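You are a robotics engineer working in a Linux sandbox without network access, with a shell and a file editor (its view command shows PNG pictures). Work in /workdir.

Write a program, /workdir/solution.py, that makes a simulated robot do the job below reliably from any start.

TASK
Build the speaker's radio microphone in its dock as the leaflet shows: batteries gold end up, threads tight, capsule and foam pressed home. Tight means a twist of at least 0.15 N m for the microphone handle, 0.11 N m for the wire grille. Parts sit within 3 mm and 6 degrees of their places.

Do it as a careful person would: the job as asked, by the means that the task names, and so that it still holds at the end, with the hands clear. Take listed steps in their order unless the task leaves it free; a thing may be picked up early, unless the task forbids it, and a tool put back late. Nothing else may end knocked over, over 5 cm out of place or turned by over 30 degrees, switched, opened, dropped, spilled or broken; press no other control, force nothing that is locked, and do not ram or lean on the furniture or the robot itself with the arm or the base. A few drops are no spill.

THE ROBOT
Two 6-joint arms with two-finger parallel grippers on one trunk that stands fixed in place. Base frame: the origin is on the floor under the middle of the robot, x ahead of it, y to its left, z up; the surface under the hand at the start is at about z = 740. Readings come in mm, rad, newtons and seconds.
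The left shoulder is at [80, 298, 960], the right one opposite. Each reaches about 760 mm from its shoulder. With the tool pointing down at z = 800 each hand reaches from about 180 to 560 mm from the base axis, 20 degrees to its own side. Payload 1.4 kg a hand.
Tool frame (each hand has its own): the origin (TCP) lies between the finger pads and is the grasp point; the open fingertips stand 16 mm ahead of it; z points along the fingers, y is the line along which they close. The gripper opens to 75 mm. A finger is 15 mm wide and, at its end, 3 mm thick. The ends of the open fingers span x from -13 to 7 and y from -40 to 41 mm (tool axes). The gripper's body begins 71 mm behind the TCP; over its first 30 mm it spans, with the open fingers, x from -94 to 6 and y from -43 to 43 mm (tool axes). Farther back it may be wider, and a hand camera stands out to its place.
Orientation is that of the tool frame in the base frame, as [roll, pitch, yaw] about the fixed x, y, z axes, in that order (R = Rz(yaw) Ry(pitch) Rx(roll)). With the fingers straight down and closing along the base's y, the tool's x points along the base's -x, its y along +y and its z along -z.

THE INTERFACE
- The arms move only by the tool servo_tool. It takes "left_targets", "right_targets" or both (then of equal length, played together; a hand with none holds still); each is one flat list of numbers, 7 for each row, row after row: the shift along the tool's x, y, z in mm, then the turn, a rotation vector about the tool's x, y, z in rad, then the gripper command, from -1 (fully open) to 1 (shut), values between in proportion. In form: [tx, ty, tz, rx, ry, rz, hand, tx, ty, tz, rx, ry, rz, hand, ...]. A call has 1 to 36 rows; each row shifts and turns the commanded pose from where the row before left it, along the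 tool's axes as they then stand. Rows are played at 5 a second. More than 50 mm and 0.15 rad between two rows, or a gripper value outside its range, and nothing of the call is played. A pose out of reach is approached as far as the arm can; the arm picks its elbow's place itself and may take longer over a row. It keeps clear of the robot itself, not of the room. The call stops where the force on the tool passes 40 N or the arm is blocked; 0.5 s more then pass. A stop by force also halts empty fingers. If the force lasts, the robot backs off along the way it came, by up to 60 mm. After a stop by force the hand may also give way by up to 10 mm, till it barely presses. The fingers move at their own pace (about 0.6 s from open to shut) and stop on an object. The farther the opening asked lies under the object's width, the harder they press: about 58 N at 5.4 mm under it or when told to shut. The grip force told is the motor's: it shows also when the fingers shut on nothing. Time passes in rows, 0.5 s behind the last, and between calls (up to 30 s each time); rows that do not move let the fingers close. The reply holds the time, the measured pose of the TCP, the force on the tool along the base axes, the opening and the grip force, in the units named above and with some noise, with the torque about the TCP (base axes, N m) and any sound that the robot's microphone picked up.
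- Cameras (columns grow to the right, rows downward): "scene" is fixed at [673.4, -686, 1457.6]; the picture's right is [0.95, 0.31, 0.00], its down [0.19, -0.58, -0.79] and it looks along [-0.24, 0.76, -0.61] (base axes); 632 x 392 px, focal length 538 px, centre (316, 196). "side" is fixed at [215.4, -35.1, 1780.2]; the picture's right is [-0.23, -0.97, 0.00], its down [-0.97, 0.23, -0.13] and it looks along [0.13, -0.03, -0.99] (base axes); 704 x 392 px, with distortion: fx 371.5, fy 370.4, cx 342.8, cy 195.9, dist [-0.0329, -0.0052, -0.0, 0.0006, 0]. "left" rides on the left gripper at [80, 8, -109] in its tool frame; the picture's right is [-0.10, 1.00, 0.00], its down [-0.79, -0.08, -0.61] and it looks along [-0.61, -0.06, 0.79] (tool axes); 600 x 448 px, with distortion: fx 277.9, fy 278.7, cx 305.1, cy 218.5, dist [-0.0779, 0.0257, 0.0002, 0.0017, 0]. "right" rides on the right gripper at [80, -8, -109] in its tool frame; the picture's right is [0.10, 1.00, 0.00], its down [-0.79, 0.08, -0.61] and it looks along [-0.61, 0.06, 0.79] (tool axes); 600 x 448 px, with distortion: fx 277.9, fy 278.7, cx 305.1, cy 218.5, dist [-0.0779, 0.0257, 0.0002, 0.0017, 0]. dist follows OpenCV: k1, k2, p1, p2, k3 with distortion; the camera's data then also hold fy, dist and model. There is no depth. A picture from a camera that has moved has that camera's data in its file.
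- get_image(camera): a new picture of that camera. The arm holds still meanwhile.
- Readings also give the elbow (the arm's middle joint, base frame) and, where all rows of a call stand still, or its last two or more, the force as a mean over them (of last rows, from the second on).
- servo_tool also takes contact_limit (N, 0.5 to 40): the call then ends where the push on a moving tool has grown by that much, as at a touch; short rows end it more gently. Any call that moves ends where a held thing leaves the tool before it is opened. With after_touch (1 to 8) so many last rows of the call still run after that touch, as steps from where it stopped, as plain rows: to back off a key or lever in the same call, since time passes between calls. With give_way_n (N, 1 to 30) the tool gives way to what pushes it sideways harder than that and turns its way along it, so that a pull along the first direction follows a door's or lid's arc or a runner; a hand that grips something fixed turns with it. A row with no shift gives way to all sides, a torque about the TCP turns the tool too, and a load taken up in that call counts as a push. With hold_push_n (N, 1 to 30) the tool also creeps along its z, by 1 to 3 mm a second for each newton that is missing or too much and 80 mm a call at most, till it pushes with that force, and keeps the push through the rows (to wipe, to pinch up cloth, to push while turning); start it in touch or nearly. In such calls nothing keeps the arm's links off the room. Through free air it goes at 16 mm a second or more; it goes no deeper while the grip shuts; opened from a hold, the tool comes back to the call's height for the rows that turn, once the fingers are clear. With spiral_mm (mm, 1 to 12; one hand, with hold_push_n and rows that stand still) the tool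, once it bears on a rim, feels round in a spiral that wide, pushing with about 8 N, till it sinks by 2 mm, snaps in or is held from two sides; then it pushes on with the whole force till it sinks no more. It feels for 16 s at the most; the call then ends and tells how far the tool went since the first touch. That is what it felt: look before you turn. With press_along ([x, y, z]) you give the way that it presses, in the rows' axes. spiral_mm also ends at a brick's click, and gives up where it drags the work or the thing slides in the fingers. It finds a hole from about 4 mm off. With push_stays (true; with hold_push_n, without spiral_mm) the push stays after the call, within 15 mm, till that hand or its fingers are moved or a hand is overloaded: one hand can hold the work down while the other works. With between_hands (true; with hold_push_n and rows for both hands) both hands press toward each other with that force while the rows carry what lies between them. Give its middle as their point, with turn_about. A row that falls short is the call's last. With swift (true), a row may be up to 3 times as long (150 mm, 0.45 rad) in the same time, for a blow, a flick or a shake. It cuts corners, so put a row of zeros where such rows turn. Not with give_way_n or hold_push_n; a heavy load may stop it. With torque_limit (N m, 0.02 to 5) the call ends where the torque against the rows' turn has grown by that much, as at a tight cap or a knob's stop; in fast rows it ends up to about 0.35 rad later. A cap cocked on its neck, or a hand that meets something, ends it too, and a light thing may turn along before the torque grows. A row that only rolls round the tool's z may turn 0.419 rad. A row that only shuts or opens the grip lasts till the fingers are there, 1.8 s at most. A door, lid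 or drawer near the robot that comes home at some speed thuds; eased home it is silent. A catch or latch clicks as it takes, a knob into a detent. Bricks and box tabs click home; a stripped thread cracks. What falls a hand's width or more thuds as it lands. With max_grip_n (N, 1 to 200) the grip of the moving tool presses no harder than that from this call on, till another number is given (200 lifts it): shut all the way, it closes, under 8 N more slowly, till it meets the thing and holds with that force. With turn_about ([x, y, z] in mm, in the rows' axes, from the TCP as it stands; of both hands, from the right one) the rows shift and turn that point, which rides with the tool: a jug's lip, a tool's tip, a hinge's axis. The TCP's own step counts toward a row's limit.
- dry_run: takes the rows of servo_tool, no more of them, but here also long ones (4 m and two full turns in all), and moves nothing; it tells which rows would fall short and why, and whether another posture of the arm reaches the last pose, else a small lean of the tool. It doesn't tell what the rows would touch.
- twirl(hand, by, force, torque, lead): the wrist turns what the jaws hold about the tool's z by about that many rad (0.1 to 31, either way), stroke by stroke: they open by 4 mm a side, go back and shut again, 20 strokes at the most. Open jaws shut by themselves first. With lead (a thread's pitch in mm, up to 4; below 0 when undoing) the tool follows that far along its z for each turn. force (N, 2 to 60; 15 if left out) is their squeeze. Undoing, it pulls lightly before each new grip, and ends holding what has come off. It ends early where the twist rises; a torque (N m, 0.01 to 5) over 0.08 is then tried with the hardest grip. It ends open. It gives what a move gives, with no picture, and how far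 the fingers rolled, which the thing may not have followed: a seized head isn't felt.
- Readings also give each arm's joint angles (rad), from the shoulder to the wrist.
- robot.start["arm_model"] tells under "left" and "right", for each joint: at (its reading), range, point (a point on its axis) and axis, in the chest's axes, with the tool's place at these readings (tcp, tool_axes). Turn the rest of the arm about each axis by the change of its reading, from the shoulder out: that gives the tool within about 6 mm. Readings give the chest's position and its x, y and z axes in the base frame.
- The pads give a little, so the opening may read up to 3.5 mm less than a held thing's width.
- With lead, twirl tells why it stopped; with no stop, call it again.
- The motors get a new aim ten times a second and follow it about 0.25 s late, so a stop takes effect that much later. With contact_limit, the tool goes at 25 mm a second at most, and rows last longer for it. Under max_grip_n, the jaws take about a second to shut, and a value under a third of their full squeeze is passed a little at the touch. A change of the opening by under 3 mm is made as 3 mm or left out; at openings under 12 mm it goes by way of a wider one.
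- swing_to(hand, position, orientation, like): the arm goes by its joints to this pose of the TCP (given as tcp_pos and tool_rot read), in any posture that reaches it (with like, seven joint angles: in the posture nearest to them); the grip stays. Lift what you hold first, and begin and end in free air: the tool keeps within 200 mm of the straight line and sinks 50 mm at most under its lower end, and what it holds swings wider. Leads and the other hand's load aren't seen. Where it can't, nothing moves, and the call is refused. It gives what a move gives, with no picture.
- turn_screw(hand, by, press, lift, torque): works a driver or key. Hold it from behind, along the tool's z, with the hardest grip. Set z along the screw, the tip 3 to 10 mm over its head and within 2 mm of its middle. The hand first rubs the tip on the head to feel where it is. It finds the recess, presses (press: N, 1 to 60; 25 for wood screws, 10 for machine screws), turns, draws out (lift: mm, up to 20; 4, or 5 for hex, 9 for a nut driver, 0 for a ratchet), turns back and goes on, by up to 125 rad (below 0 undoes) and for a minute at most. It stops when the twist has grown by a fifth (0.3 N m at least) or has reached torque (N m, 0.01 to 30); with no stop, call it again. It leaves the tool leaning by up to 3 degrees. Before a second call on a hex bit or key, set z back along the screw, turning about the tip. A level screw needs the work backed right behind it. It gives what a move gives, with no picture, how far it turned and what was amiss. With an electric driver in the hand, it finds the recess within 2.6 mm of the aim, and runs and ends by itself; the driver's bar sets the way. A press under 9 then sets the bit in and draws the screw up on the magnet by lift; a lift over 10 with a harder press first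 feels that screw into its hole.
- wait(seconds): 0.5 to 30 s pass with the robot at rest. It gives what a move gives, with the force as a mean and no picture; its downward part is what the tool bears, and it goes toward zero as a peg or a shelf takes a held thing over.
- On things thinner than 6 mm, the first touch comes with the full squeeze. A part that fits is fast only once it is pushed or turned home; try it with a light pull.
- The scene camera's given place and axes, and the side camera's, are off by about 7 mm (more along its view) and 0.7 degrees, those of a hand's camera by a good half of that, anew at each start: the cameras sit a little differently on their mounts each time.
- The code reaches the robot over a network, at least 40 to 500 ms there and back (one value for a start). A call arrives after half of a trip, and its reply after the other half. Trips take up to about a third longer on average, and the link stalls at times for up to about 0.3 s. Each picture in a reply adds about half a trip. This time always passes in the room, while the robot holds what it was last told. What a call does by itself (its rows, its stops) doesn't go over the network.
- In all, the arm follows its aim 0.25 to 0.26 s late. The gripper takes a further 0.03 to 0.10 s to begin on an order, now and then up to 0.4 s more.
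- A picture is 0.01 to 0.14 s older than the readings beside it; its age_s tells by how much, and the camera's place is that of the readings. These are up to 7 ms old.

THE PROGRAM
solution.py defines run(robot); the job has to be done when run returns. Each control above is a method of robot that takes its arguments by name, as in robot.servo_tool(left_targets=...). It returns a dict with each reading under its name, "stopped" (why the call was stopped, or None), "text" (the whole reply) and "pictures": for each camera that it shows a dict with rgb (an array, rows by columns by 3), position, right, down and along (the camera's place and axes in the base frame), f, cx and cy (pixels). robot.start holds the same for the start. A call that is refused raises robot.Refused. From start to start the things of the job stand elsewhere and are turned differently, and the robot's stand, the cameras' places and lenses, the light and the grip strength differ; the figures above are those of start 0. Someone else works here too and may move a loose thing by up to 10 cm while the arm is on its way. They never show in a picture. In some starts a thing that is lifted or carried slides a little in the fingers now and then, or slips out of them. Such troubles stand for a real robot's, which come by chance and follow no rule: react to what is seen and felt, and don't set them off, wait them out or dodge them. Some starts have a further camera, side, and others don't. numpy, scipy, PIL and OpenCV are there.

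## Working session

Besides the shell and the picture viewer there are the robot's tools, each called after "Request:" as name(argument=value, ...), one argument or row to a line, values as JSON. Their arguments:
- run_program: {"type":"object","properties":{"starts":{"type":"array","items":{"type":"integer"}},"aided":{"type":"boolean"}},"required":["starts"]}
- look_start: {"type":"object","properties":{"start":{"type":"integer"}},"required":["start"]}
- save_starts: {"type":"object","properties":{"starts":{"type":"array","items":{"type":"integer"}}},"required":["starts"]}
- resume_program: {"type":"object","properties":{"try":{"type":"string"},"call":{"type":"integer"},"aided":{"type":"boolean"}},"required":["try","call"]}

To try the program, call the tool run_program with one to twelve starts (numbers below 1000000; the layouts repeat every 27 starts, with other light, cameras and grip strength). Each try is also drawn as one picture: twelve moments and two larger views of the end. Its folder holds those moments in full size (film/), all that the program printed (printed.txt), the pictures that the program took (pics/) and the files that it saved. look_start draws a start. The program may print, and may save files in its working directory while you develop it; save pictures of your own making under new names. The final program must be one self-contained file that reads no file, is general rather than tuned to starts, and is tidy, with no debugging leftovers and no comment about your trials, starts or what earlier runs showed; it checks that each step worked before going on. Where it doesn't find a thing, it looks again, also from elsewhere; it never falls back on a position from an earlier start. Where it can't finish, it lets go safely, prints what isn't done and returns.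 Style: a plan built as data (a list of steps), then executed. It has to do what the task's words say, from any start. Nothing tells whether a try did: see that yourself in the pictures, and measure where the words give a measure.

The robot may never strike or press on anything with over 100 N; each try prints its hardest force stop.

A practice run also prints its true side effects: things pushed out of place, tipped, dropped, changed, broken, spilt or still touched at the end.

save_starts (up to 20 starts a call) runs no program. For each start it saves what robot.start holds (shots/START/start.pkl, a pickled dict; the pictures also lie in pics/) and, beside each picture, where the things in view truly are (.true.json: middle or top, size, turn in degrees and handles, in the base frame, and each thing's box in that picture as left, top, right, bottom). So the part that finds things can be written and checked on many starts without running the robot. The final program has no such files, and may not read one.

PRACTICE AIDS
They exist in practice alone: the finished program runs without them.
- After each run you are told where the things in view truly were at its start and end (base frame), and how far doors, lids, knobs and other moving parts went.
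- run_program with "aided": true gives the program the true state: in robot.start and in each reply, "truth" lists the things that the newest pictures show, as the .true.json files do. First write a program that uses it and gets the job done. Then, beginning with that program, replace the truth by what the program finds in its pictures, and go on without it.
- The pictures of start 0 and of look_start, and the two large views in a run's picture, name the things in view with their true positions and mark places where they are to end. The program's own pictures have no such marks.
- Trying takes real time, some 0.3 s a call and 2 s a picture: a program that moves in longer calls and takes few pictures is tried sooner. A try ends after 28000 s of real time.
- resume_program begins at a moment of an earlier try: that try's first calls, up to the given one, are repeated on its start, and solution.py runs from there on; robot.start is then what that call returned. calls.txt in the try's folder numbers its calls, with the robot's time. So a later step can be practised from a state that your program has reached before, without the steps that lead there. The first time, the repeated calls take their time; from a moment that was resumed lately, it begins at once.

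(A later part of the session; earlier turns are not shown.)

```bash
cd /workdir && ls && wc -l src/*.py tools/*.py && cat solution.py
```

```text
pics
runs
shots
solution.py
src
start0
tools
view
    68 src/a_geo.py
    75 src/b_chain.py
   143 src/c_shapes.py
    71 src/d_picture.py
   220 src/e_belief.py
   149 src/f_arm.py
   156 src/g_cell.py
   284 src/i_handling.py
   168 src/j_mating.py
    33 src/k_job.py
    65 tools/ba0.py
    63 tools/bafing.py
    26 tools/cal1.py
    31 tools/cal2.py
    14 tools/cal3.py
    35 tools/cal4.py
    21 tools/collect.py
    20 tools/common.py
    22 tools/crops.py
    97 tools/dev.py
    73 tools/dims.py
    42 tools/exp.py
    20 tools/exparm.py
    81 tools/fit0.py
    24 tools/fric.py
   181 tools/geo.py
    37 tools/ideal.py
    43 tools/kin.py
    16 tools/mounts.py
    27 tools/reach.py
  2305 total
exec(open('/workdir/tools/dev.py').read())
def run(robot):
    sys.stdout=open('out.txt','w',buffering=1)
    spy=Spy(robot); c=restore('/workdir/runs/023_start16/cp_foam_on.pkl',spy); c.__class__=Builder
    try:
        dock,grille,handle,b=part(c,'dock'),part(c,'grille'),part(c,'handle'),part(c,'foam'); a=c.arms[1]
        def show(h): print(h,a.world()[:3,3],a.force,a.width,tr(spy,b.name,'handle'),spy.extra())
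        for k in range(3):
            c.slide(a,frame(-3*Z)@a.world(),.1,free=False); show('down')
        for f in (2,4,0): c.follow(a,[a.q],.3,free=False,push=f); show(f)
        up=c.let_go(a); b.put(grille,frame(10*Z),[.4,.4,4,.01,.01,.05]); c.slide(a,up,.5); v=c.look(a); print(scores(v)); tell(c,spy,b,handle); print(b.pose[:3,3]); save(draw(v,2),'v1.png')
        checkpoint(c,spy,'foam_rest')
        top=b.world()@frame(48*Z); R=a.world()[:3,:3]
        T=frame(top[:3,3],R)@frame(-15*Z)
        c.slide(a,frame(10*Z)@T,.5); c.grip(a,22); c.slide(a,frame(-2*Z)@T,.2,free=False); show('touch'); q=a.q.copy()
        for f in (3,6,9,12,15,18,21,24,27,30,0):
            c.follow(a,[q],.3,free=False,push=f); show(f)
        c.slide(a,frame(15*Z)@T,.5); v=c.look(a); print(scores(v)); tell(c,spy,b,handle); save(draw(v,2),'v3.png')
        c.park(a)
    finally: spy.save()
```

```bash
cd /workdir && cat src/a_geo.py src/b_chain.py src/c_shapes.py
```

```text
from collections import namedtuple

import cv2
import numpy as np
from scipy.spatial.transform import Rotation

TABLE = 740.0
X, Y, Z = np.eye(3)


# ---------------------------------------------------------------- frames

def rot(v):
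    return Rotation.from_rotvec(v).as_matrix()


def rotvec(R):
    return Rotation.from_matrix(R).as_rotvec()


def frame(p=(0, 0, 0), R=np.eye(3)):
    p, R = np.asarray(p, float), np.asarray(R, float)
    T = np.zeros(np.broadcast_shapes(p.shape[:-1], R.shape[:-2]) + (4, 4))
    T[..., :3, :3], T[..., :3, 3], T[..., 3, 3] = R, p, 1
    return T


def turn(axis, angle, about=np.zeros(3)):
    R = rot(np.asarray(angle, float)[..., None] * axis)
    return frame(about - R @ about, R)


def inv(T):
    R = np.swapaxes(T[..., :3, :3], -1, -2)
    return frame(-(R @ T[..., :3, 3:])[..., 0], R)


def apply(T, P):
    P = np.asarray(P, float)
    if P.ndim == 1:
        return T[..., :3, :3] @ P + T[..., :3, 3]
    return P @ np.swapaxes(T[..., :3, :3], -1, -2) + T[..., None, :3, 3]


def norm(v):
    return np.linalg.norm(v, axis=-1)


def unit(v):
    return v / (norm(v)[..., None] + 1e-12)


def step(d):
    """The frame that a shift and a rotation vector make."""
    return frame(d[:3], rot(d[3:]))


def unstep(T):
    return np.r_[T[:3, 3], rotvec(T[:3, :3])]


def adjoint(T):
    """Carries a small step from the axes of T into the axes that T is given in."""
    R = T[:3, :3]
    return np.block([[R, np.cross(T[:3, 3], R.T).T], [np.zeros((3, 3)), R]])


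DOWN = turn(Y, np.pi)
# ---------------------------------------------------------------- arm kinematics

JOINTS = [0, 1, 3, 4, 5, 6]


class Chain:
    """One arm: a swivel, three parallel hinges and a two-axis wrist."""

    def __init__(self, model, chest):
        self.at = np.array(model['at'])[JOINTS]
        self.axes = unit(np.array(model['axis'])[JOINTS])
        self.points = np.array(model['point'])[JOINTS] + chest
        self.low, self.high = np.array(model['range'])[JOINTS].T
        self.tool = frame(np.add(model['tcp'], chest), rot(rotvec(np.transpose(model['tool_axes']))))
        self.foot = self.points[0]
        self.wrist = self.points[4] + self.axes[4] * (self.axes[4] @ (self.points[5] - self.points[4]))
        self.plane = frame(self.foot, np.c_[np.cross(self.axes[1], Z), self.axes[1], Z])

    def links(self, q):
        T, out = np.eye(4), []
        for i in range(6):
            T = T @ turn(self.axes[i], q[..., i] - self.at[i], self.points[i])
            out.append(T)
        return out

    def fk(self, q):
        return self.links(q)[-1] @ self.tool

    def twists(self, q):
        """Each joint's motion as a small step in base axes, one column a joint."""
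        L = self.links(q)
        return np.array([adjoint(L[i]) @ np.r_[np.cross(self.points[i], self.axes[i]), self.axes[i]]
                         for i in range(6)]).T

    def weight(self, q):
        """A rough gravity torque on each joint, N m."""
        L, P = self.links(q), self.points
        masses = [(1, (P[1] + P[2]) / 2, 1.5), (2, (P[2] + P[3]) / 2, 1.), (3, P[4], .45), (4, P[5], .4),
                  (5, apply(self.tool, [-35, 0, -90]), .7)]
        tw = self.twists(q)
        torque = np.zeros(6)
        for link, centre, kg in masses:
            rise = (tw[:3] + np.cross(tw[3:].T, apply(L[link], centre)).T)[2]
            torque[:link + 1] -= kg * 9.81e-3 * rise[:link + 1]
        return torque

    def ik(self, T):
        """Joint angles for tool poses, elbow up; not a number where the wrist is out of reach."""
        to_plane = inv(self.plane)
        W = apply(to_plane @ T, apply(inv(self.tool), self.wrist))
        swivel = np.arctan2(W[..., 1], W[..., 0])
        a = self.axes @ self.plane[:3, :3]
        rest = np.c_[a[4], np.cross(a[5], a[4]), a[5]]
        R = (turn(Z, -swivel) @ to_plane @ T @ inv(self.tool) @ self.plane)[..., :3, :3]
        lean = np.arcsin(np.clip(a[5, 1], -1, 1))
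        z = R @ a[5]
        side = np.arcsin(np.clip(z[..., 1], -1, 1))
        pitch = (np.arctan2(z[..., 0], z[..., 2]) - np.arctan2(a[5, 0], a[5, 2]) + np.pi) % (2 * np.pi) - np.pi
        yaw = (side - lean) * np.sign(np.cross(a[4], a[5])[1])
        spin = rest.T @ (turn(a[4], -yaw) @ turn(Y, -pitch))[..., :3, :3] @ R @ rest
        roll = np.arctan2(spin[..., 1, 0], spin[..., 0, 0])
        shoulder, elbow, hinge, wrist = (complex(p[2], p[0]) for p in apply(to_plane, [*self.points[1:4], self.wrist]))
        goal = W[..., 2] + 1j * np.hypot(W[..., 0], W[..., 1]) - (wrist - hinge) * np.exp(1j * pitch) - shoulder
        upper, fore = elbow - shoulder, hinge - elbow
        with np.errstate(invalid='ignore'):
            bend = np.arccos((abs(goal) ** 2 - abs(upper) ** 2 - abs(fore) ** 2) / (2 * abs(upper) * abs(fore)))
        bend = bend - np.angle(fore / upper)
        lift = np.angle(goal * np.conj(upper + fore * np.exp(1j * bend)))
        q = self.at + np.stack([swivel * a[0, 2], lift, bend, pitch - lift - bend, yaw, roll], -1)
        middle = (self.low + self.high) / 2
        return (q - middle + np.pi) % (2 * np.pi) - np.pi + middle

    def room(self, q):
        """How far the joints are from their nearest stop, rad."""
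        return np.nan_to_num(np.minimum(q - self.low, self.high - q).min(-1), nan=-1.)
# ---------------------------------------------------------------- shapes

class Convex:
    """A convex solid spanned by a stack of polygons. Each edge keeps the normals of its two faces."""

    def __init__(self, rings, hollow=False):
        V = np.array(rings, float)
        W = np.roll(V, -1, 1)
        n = V.shape[1]
        side = unit(np.cross(W[1:] - V[:-1], V[1:] - W[:-1]))
        self.normals = np.vstack([side.reshape(-1, 3), -Z, Z])
        self.offsets = (self.normals * np.vstack([V[:-1].reshape(-1, 3), V[0, 0], V[-1, 0]])).sum(1)
        self.points = V.reshape(-1, 3)
        wall = -side if hollow else side
        faces = np.concatenate([np.tile(-Z, (1, n, 1)), wall, np.tile(Z, (1, n, 1))])
        groups = [(V, W, faces[:-1], faces[1:]), (V[:-1], V[1:], wall, np.roll(wall, 1, 1))]
        self.edges = np.concatenate([np.stack(g, 2).reshape(-1, 4, 3) for g in groups])
        low, high = self.points.min(0), self.points.max(0)
        self.middle, self.half, self.round = (low + high) / 2, (high - low) / 2, n > 4

    def span(self, eye, rays, margin):
        """The stretch of each ray that lies inside."""
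        a, b = self.offsets + margin - self.normals @ eye, rays @ self.normals.T
        t = a / np.where(np.abs(b) < 1e-9, 1e-9, b)
        return np.maximum(np.where(b < 0, t, 0).max(1), 0), np.minimum(np.where(b >= 0, t, 1).min(1), 1)

    def gap(self, P):
        """Distance to the enclosing cylinder or box."""
        d = np.abs(P - self.middle)
        if self.round:
            out = np.hypot(d[..., 0], d[..., 1]) - self.half[0]
        else:
            out = np.maximum(d[..., 0] - self.half[0], d[..., 1] - self.half[1])
        up = d[..., 2] - self.half[2]
        return np.hypot(np.maximum(out, 0), np.maximum(up, 0)) + np.minimum(np.maximum(out, up), 0)


def lathe(profile, n=40, x=0., hollow=False):
    a = (np.arange(n) + .5) * 2 * np.pi / n
    grow = 1 + (np.pi / n) ** 2 / 3 * (n > 6)
    return Convex([np.c_[x + grow * r * np.cos(a), grow * r * np.sin(a), np.full(n, z)] for r, z in profile], hollow)


def tube(r, z0, z1):
    return lathe([(r, z0), (r, z1)])


def bore(r, z0, z1, x=0.):
    return lathe([(r, z0), (r, z1)], 32, x, True)


def loft(levels, hollow=False):
    return Convex([[(x0, y0, z), (x1, y0, z), (x1, y1, z), (x0, y1, z)] for x0, x1, y0, y1, z in levels], hollow)


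def block(w, d, z0, z1, x=0., hollow=False):
    return loft([(x - w / 2, x + w / 2, -d / 2, d / 2, z) for z in (z0, z1)], hollow)


def dome(r, z0, height):
    return [(max(r * np.cos(a), .3), z0 + height * np.sin(a)) for a in np.linspace(0, np.pi / 2, 9)]


def stripe(r, z):
    """A change of colour round a wall."""
    edges = tube(r, z, z + 1).edges[:40].copy()
    edges[:, 2] = edges[:, 3]
    edges[:, 3] *= .5
    return edges


class Shape:
    """Solids less holes, upright on the origin. It looks the same `folds` times in a turn; 0 is round.

    `unseen` solids show no dependable edges, and `vague` is the share by which its size may mislead.
    """

    def __init__(self, solids, holes=(), lines=(), folds=0, unseen=(), vague=.006):
        self.edges = np.concatenate([c.edges for c in (*solids, *holes)] + list(lines))
        solids = [*solids, *unseen]
        self.solids, self.holes, self.folds, self.vague = solids, holes, folds, vague
        self.sharp = (self.edges[:, 2] * self.edges[:, 3]).sum(1) < .8
        self.points = np.vstack([c.points for c in solids])
        self.middle = (self.points.min(0) + self.points.max(0)) / 2
        self.size = norm(self.points - self.middle).max()
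        self.height, self.radius = self.points[:, 2].max(), norm(self.points[:, :2]).max()
        ring = turn(Z, np.arange(12) * np.pi / 6)[:, :3, 0]
        self.skin = np.vstack([c.middle + ring * c.half + t * c.half[2] * Z for c in solids
                               for t in np.linspace(-1, 1, int(c.half[2] / 12) + 2)])

    def gap(self, P):
        return np.min([c.gap(P) for c in self.solids], 0)

    def hides(self, eye, P, margin=-.05):
        rays, depth = P - eye, np.zeros(len(P))
        gaps = [h.span(eye, rays, -margin) for h in self.holes]
        for solid in self.solids:
            a, b = solid.span(eye, rays, margin)
            depth += np.maximum(b - a, 0)
            for c, d in gaps:
                depth -= np.maximum(np.minimum(b, d) - np.maximum(a, c), 0)
        return depth * norm(rays) > .3

    def outline(self, eye, spacing):
        """Points on the edges that the eye sees, the edges' directions, and which of them are contours."""
        A, B, n1, n2 = self.edges.transpose(1, 0, 2)
        f1, f2 = ((eye - A) * n1).sum(1) > 0, ((eye - A) * n2).sum(1) > 0
        shown = (f1 != f2) | (self.sharp & f1)
        A, D, contour = A[shown], (B - A)[shown], (f1 != f2)[shown]
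        run = np.r_[0, np.cumsum(norm(np.cross(D, unit(A - eye))))]
        s = np.arange(spacing / 2, run[-1], spacing)
        k = np.searchsorted(run, s) - 1
        P = A[k] + D[k] * ((s - run[k]) / (run[k + 1] - run[k]))[:, None]
        keep = ~self.hides(eye, P)
        return P[keep], unit(D[k[keep]]), contour[k[keep]]


def finger(side):
    levels = [(-94, 7, 3.6, 30, -71), (-64.96, 6.95, 3.64, 23.32, -50),
              (-28.37, 6.58, .69, 7.53, -11.31), (-5.74, 6.6, -.04, 2.76, 15.2)]
    levels = [(x0, x1, *sorted((side * y0, side * y1)), z) for x0, x1, y0, y1, z in levels]
    return Shape([loft(levels[i:i + 2]) for i in range(3)], folds=1)


SHAPES = {
    'dock': Shape([lathe([(55.9, 0), (55.9, 11.1), (55.4, 13.2), (34, 17.7)], 56), lathe([(34, 17.7), (29.8, 29.7)])],
                  [block(24.3, 16.4, 8, 29.7, hollow=True)], folds=2),
    'barrel': Shape([block(23.2, 15.3, 0, 21.6), tube(18, 21.6, 66.6), tube(16.63, 66.6, 76.8)],
                    [bore(7.04, 40, 76.8, x) for x in (-7.98, 7.98)], folds=2),
    'battery': Shape([tube(6.71, 0, 48.6), tube(2.6, 48.6, 50)], lines=[stripe(6.71, 34.6)], vague=.02),
    'handle': Shape([lathe([(18.45, 0), (19.05, 78.1)]), tube(15.05, 78.1, 104.6)], [bore(5.9, 95, 104.6), bore(17.2, 0, 40)],
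                    vague=.01),
    'six-sided ring': Shape([lathe([(25.43, 0), (25.43, 8.1)], 6)], [bore(15.87, 0, 8.1)], folds=6, vague=.03),
    'channel ring': Shape([tube(19.87, 0, 7.7)], [bore(16.02, 0, 7.7)], vague=.01),
    'capsule': Shape([tube(5.83, 0, 8.2), lathe([(11.24, 8.2), (11.24, 28.6), (10.1, 30.5)])], vague=.02),
    'grille': Shape([lathe(dome(23.7, 28.6, 23.3), 32)], lines=[stripe(23.4, 24.6)], vague=.04,
                    unseen=[tube(18.8, 0, 12.6), lathe([(18, 12.6), (21.7, 18.7), (23.2, 24.6), (23.6, 28.6)], 32)]),
    'foam': Shape([lathe([(29, 0), *dome(29.47, 22.9, 25)], 32)], vague=.03),
    'cell holder': Shape([block(150, 59.9, 0, 25.4)], folds=2),
    'capsule holder': Shape([block(43.7, 43.7, 0, 15.5)], [bore(6.6, 5, 15.5)], folds=4),
}
FINGERS = {side: finger(side) for side in (-1, 1)}
PALM = Shape([block(100, 86, -101, -71, -44), lathe([(30, -200), (30, -101)], 12, -44)], folds=1)
```

```bash
cd /workdir && cat src/d_picture.py src/e_belief.py
```

```text
# ---------------------------------------------------------------- pictures

OPPONENT = np.array([[.4, .4, .4], [.85, -.85, 0], [.5, .5, -1]], np.float32)


class Picture:
    def __init__(self, data):
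        self.rgb = data['rgb']
        self.focal = np.array([data['f'], data.get('fy', data['f'])])
        self.centre = np.array([data['cx'], data['cy']]) - .5
        self.lens = np.array(data.get('dist', np.zeros(5)), float)
        self.size = np.array(self.rgb.shape[1::-1])
        self.tones = cv2.GaussianBlur(self.rgb.astype(np.float32) @ OPPONENT.T, (0, 0), .7)
        self.slants = None

    def pixel(self, P):
        depth = np.maximum(P[..., 2], 1.)
        x, y = P[..., 0] / depth, P[..., 1] / depth
        k1, k2, p1, p2, k3 = self.lens
        r = np.minimum(x * x + y * y, 3.)
        d = 1 + r * (k1 + r * (k2 + r * k3))
        return self.centre + self.focal * np.stack([x * d + 2 * p1 * x * y + p2 * (r + 2 * x * x),
                                                    y * d + 2 * p2 * x * y + p1 * (r + 2 * y * y)], -1)

    def ray(self, uv):
        P = np.concatenate([(uv - self.centre) / self.focal, np.ones_like(uv[..., :1])], -1)
        for _ in range(6):
            P[..., :2] += (uv - self.pixel(P)) / self.focal
        return P

    def inside(self, uv, rim=3):
        return ((uv > rim) & (uv < self.size - 1 - rim)).all(-1)

    def flow(self, M, P):
        """How the pixels of a thing's points move with a small step of that thing: points by 2 by 6."""
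        Q = apply(M, P)
        G = (self.pixel(Q[:, None] + .05 * M[:3, :3].T) - self.pixel(Q)[:, None]).transpose(0, 2, 1) / .05
        return np.concatenate([G, np.cross(P[:, None], G)], 2)

    @staticmethod
    def sample(image, uv):
        uv = uv.astype(np.float32)
        return cv2.remap(image, uv[..., 0], uv[..., 1], cv2.INTER_LINEAR, borderMode=cv2.BORDER_REPLICATE)

    def find_edges(self, uv, normals, reach):
        """Along each normal, the offset of the most telling colour step, and its strength."""
        s = np.arange(-reach - 1.5, reach + 1.51, .5)
        line = uv[:, None] + s[:, None] * normals[:, None]
        along = (normals[:, ::-1] * [1, -1])[:, None]
        profile = sum(self.sample(self.tones, line + k * along) for k in (-1, 0, 1)) / 3
        g = norm(profile[:, 2:] - profile[:, :-2])
        peak = (g[:, 1:-1] >= g[:, :-2]) & (g[:, 1:-1] > g[:, 2:])
        merit = np.sqrt(g[:, 1:-1]) * peak * np.exp(-.5 * (s[2:-2] / (.6 * reach)) ** 2)
        i, k = np.arange(len(uv)), merit.argmax(1) + 1
        a, b, c = g[i, k - 1], g[i, k], g[i, k + 1]
        return s[k + 1] + .25 * np.clip((a - c) / np.minimum(a - 2 * b + c, -1e-6), -1, 1), b * (merit.max(1) > 0)

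    def match(self, uv, normals, reach):
        """How well an outline fits the picture's edges at each shift of up to `reach` pixels."""
        if self.slants is None:
            gx, gy = (cv2.Sobel(self.tones, -1, *order, scale=.125) for order in ((1, 0), (0, 1)))
            xx, xy, yy = (gx * gx).sum(2), (gx * gy).sum(2), (gy * gy).sum(2)
            total = xx + yy + 1e-6
            shares = [(np.cos(a) ** 2 * xx + np.sin(2 * a) * xy + np.sin(a) ** 2 * yy) / total
                      for a in np.arange(12) * np.pi / 12]
            self.slants = np.array([cv2.GaussianBlur((share ** 4 * np.sqrt(total / (total + 36))).astype(np.float32),
                                                     (0, 0), .8) for share in shares])
        slant = np.round(np.arctan2(normals[:, 1], normals[:, 0]) * 12 / np.pi).astype(int) % 12
        s = np.arange(-reach, reach + 1)
        u, v = (np.clip(np.round(uv[:, [i]]).astype(int) + s, 0, self.size[i] - 1) for i in (0, 1))
        return self.slants[slant[:, None, None], v[:, :, None], u[:, None, :]].mean(0)
# ---------------------------------------------------------------- what is where

class Belief:
    """One Kalman filter over the arms' reading errors, the cameras' mounts and the poses of all things."""

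    def __init__(self):
        self.cov, self.members = np.zeros((0, 0)), []

    def enrol(self, member, count):
        self.cov = np.pad(self.cov, (0, count))
        self.members.append(member)
        return slice(len(self.cov) - count, len(self.cov))

    def relation(self, thing, other):
        """How a change of the state steps the thing, in its own axes, against the other."""
        J = thing.jacobian() - (other.jacobian() if other else 0)
        return adjoint(inv(thing.world())) @ J

    def doubt(self, thing, other):
        H = self.relation(thing, other)
        return H @ self.cov @ H.T

    def fuse(self, H, information, pull):
        PH = self.cov @ H.T
        gain = PH @ np.linalg.inv(np.eye(len(H)) + information @ H @ PH)
        self.cov = self.cov - gain @ information @ PH.T
        self.cov = (self.cov + self.cov.T) / 2
        for member in self.members:
            member.correct(gain @ pull)


class Thing:
    """A rigid thing with a pose on its parent: a hand, another thing, or None for the room."""

    def __init__(self, belief, name, shape=None, pose=None, parent=None):
        self.belief, self.name, self.shape, self.pose, self.parent = belief, name, shape, pose, parent
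        self.slot = belief.enrol(self, 6)
        self.seat, self.turned = None, 0.

    def world(self):
        return self.parent.world() @ self.pose if self.parent else self.pose

    def middle(self):
        return apply(self.world(), self.shape.middle)

    def jacobian(self):
        J = self.parent.jacobian() if self.parent else np.zeros((6, len(self.belief.cov)))
        J[:, self.slot] += adjoint(self.world())
        return J

    def correct(self, change):
        if self.pose is not None:
            self.pose = self.pose @ step(change[self.slot])

    def put(self, parent, pose, sigma, axes=None):
        self.parent, self.pose = parent, pose
        self.belief.cov[self.slot] = self.belief.cov[:, self.slot] = 0
        self.loosen(self.spread(sigma, axes))

    def spread(self, sigma, axes=None):
        """The covariance of shifts and turns about `axes`, a frame on the parent; by default the thing's own."""
        A = np.eye(6) if axes is None else adjoint(inv(self.pose) @ axes)
        return A * np.square(sigma) @ A.T

    def loosen(self, spread):
        self.belief.cov[self.slot, self.slot] += spread

    def play(self):
        """How the thing may have shifted unnoticed: pushed over the table, or slid in the fingers."""
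        if self.parent is None:
            return self.spread([3, 3, 0, 0, 0, .06], frame(self.middle()))
        if isinstance(self.parent, Thing):
            return self.spread([.3, .3, .5, .005, .005, .1])
        return self.spread([2.5, 0, 2.5, .01, .08, .02], frame())

    def lay(self, pose, spread, twist):
        """Takes the thing to rest on the table near that pose."""
        self.put(None, pose, [spread, spread, .2, .003, .003, twist], frame(apply(pose, self.shape.middle)))


Outline = namedtuple('Outline', 'points pixels normals flow contour share')
Fit = namedtuple('Fit', 'step information pull score share count')


class View:
    """A picture from a hand's camera, laid over the belief."""

    def __init__(self, picture, camera, bodies):
        self.picture, self.camera, self.bodies, self.belief = picture, camera, bodies, camera.belief

    def placed(self, thing):
        return inv(self.camera.world()) @ thing.world()

    def blockers(self, thing):
        """The other bodies that may stand in the line of sight."""
        to_camera = inv(self.camera.world())
        middle = apply(to_camera, thing.middle())
        found = []
        for body in self.bodies:
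            if body is not thing and body.pose is not None:
                M = to_camera @ body.world()
                c = apply(M, body.shape.middle)
                t = np.clip(c @ middle / (middle @ middle), 0, 1)
                if norm(c - t * middle) < body.shape.size + t * thing.shape.size + 10:
                    found.append((body.shape, inv(M)))
        return found

    def hidden(self, P, blockers):
        out = np.zeros(len(P), bool)
        for shape, M in blockers:
            out |= shape.hides(M[:3, 3], apply(M, P), 1.)
        return out

    def outline(self, shape, M, blockers, spacing=2.5):
        pic, middle = self.picture, apply(M, shape.middle)
        if middle[2] < 50 or not pic.inside(pic.pixel(middle), -shape.size * pic.focal[0] / middle[2]):
            return None
        P, D, contour = shape.outline(inv(M)[:3, 3], spacing * middle[2] / pic.focal[0])
        if shape in FINGERS.values():
            keep = contour & (P[:, 2] > -38) & ((np.abs(D[:, 2]) > .1) | (P[:, 2] > 0))
            P, D, contour = P[keep], D[keep], contour[keep]
        uv = pic.pixel(apply(M, P))
        keep = pic.inside(uv) & ~self.hidden(apply(M, P), blockers)
        if keep.sum() < 8:
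            return None
        P, D, uv = P[keep], D[keep], uv[keep]
        normals = unit(pic.pixel(apply(M, P + .1 * D)) - uv)[:, ::-1] * [-1, 1]
        flow = (pic.flow(M, P) * normals[:, :, None]).sum(1)
        flow[:, 5] *= shape.folds > 0
        return Outline(P, uv, normals, flow, contour[keep], keep.mean())

    def search(self, pixels, normals, doubt):
        """The likeliest shift of an outline whose place in the picture has that covariance."""
        reach = int(min(3.5 * np.sqrt(np.linalg.eigvalsh(doubt)[1]) + 2, 60))
        shifts = np.stack(np.meshgrid(*[np.arange(-reach, reach + 1)] * 2), -1)
        distance = (shifts @ np.linalg.inv(doubt + np.eye(2)) * shifts).sum(-1)
        score = self.picture.match(pixels, normals, reach) * (1 - np.minimum(distance, 100) / 100)
        return shifts.reshape(-1, 2)[score.argmax()].astype(float), score.max()

    def align(self, things):
        """Turns a camera that is still poorly known till all outlines fit at once."""
        things = [t for t in things if t.pose is not None and self.outline(t.shape, self.placed(t), self.blockers(t), 8)]
        if len(things) < 2:
            return
        anchor = min(things, key=lambda t: np.trace(self.belief.doubt(t, self.camera)[3:5, 3:5]))
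        M = self.placed(anchor)
        G = self.picture.flow(M, anchor.shape.middle[None])[0]
        doubt = G @ self.belief.doubt(anchor, self.camera) @ G.T
        if np.trace(doubt) < 2 * 4 ** 2:
            return
        best, best_score = None, 0
        for roll in np.radians(np.arange(-8, 8.1, 2)):
            C = turn(Z, roll)
            for wide in (doubt, 9 * np.eye(2)):
                lines = [o for o in (self.outline(t.shape, C @ self.placed(t), self.blockers(t), 7) for t in things) if o]
                if not lines:
                    break
                pixels = np.vstack([o.pixels for o in lines])
                shift, score = self.search(pixels, np.vstack([o.normals for o in lines]), wide)
                a, b = unit(self.picture.ray(pixels.mean(0) + np.array([0 * shift, shift])))
                C = frame(R=rot(np.cross(a, b))) @ C
            if lines and score > best_score:
                best, best_score = C, score
        if best_score > .2:
            goals = [self.picture.pixel(apply(best @ self.placed(t), t.shape.middle)) for t in things]
            for thing, goal in zip(things, goals):
                M = self.placed(thing)
                H = self.picture.flow(M, thing.shape.middle[None])[0] @ self.belief.relation(thing, self.camera)
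                self.belief.fuse(H, np.eye(2) / 6 ** 2, (goal - self.picture.pixel(apply(M, thing.shape.middle))) / 6 ** 2)

    def fit(self, thing, play=0.):
        """Fits the thing's edges to the picture, from where the belief has it."""
        shape, M, blockers = thing.shape, self.placed(thing), self.blockers(thing)
        line = self.outline(shape, M, blockers)
        if line is None:
            return None
        S = self.belief.doubt(thing, self.camera) + play
        G = self.picture.flow(M, line.points.mean(0)[None])[0]
        doubt, d = G @ S @ G.T, np.zeros(6)
        if np.trace(doubt) > 2:
            d = S @ G.T @ np.linalg.solve(doubt + .1 * np.eye(2), self.search(line.pixels, line.normals, doubt)[0])
        unsure = np.sqrt((line.flow @ S * line.flow).sum(1).max())
        for reach in (5, 4, 3, 3, 2, 2)[0 if unsure > 2 else 3:]:
            line = self.outline(shape, M @ step(d), blockers)
            if line is None:
                return None
            offset, strength = self.picture.find_edges(line.pixels, line.normals, reach)
            goal = offset + line.flow @ d
            for _ in range(3):
                miss = goal - line.flow @ d
                weight = 4 * strength ** 2 / (strength ** 2 + 25) / (1 + (miss / (.2 * reach)) ** 2)
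                information, pull = line.flow.T * weight @ line.flow, line.flow.T @ (weight * goal)
                d = S @ np.linalg.solve(np.eye(6) + information @ S, pull)
        hits = (np.abs(goal - line.flow @ d) < .8) * strength ** 2 / (strength ** 2 + 16)
        return Fit(d, information, pull, np.average(hits, weights=1. + 2 * line.contour), line.share, len(hits))

    def adopt(self, thing, fit):
        """Fuses a fit, allowing for the errors that all edges of a thing share."""
        M = self.placed(thing)
        middle = apply(M, thing.shape.middle)
        mm = .12 * norm(middle) / self.picture.focal[0]
        angle = mm / min(thing.shape.size, 1.5 * thing.shape.radius)
        sight = M[:3, :3].T @ unit(middle)
        shared = np.diag([mm] * 3 + [angle] * 3) ** 2
        shared[:3, :3] += np.outer(sight, sight) * ((1.5 * angle + thing.shape.vague) * norm(middle)) ** 2
        A = adjoint(frame(thing.shape.middle))
        soften = np.linalg.inv(np.eye(6) + fit.information @ A @ shared @ A.T)
        self.belief.fuse(self.belief.relation(thing, self.camera), soften @ fit.information, soften @ fit.pull)

    def track(self, thing):
        """Fuses the thing's place in this picture if it is recognised, even if it has shifted a little."""
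        fit = self.fit(thing)
        if fit and fit.score < .75:
            shifted = self.fit(thing, thing.play())
            if shifted and shifted.score > max(fit.score + .12, .5):
                thing.loosen(thing.play())
                fit = shifted
        if fit and fit.score > .45 and fit.count > 20:
            self.adopt(thing, fit)
        return fit
```

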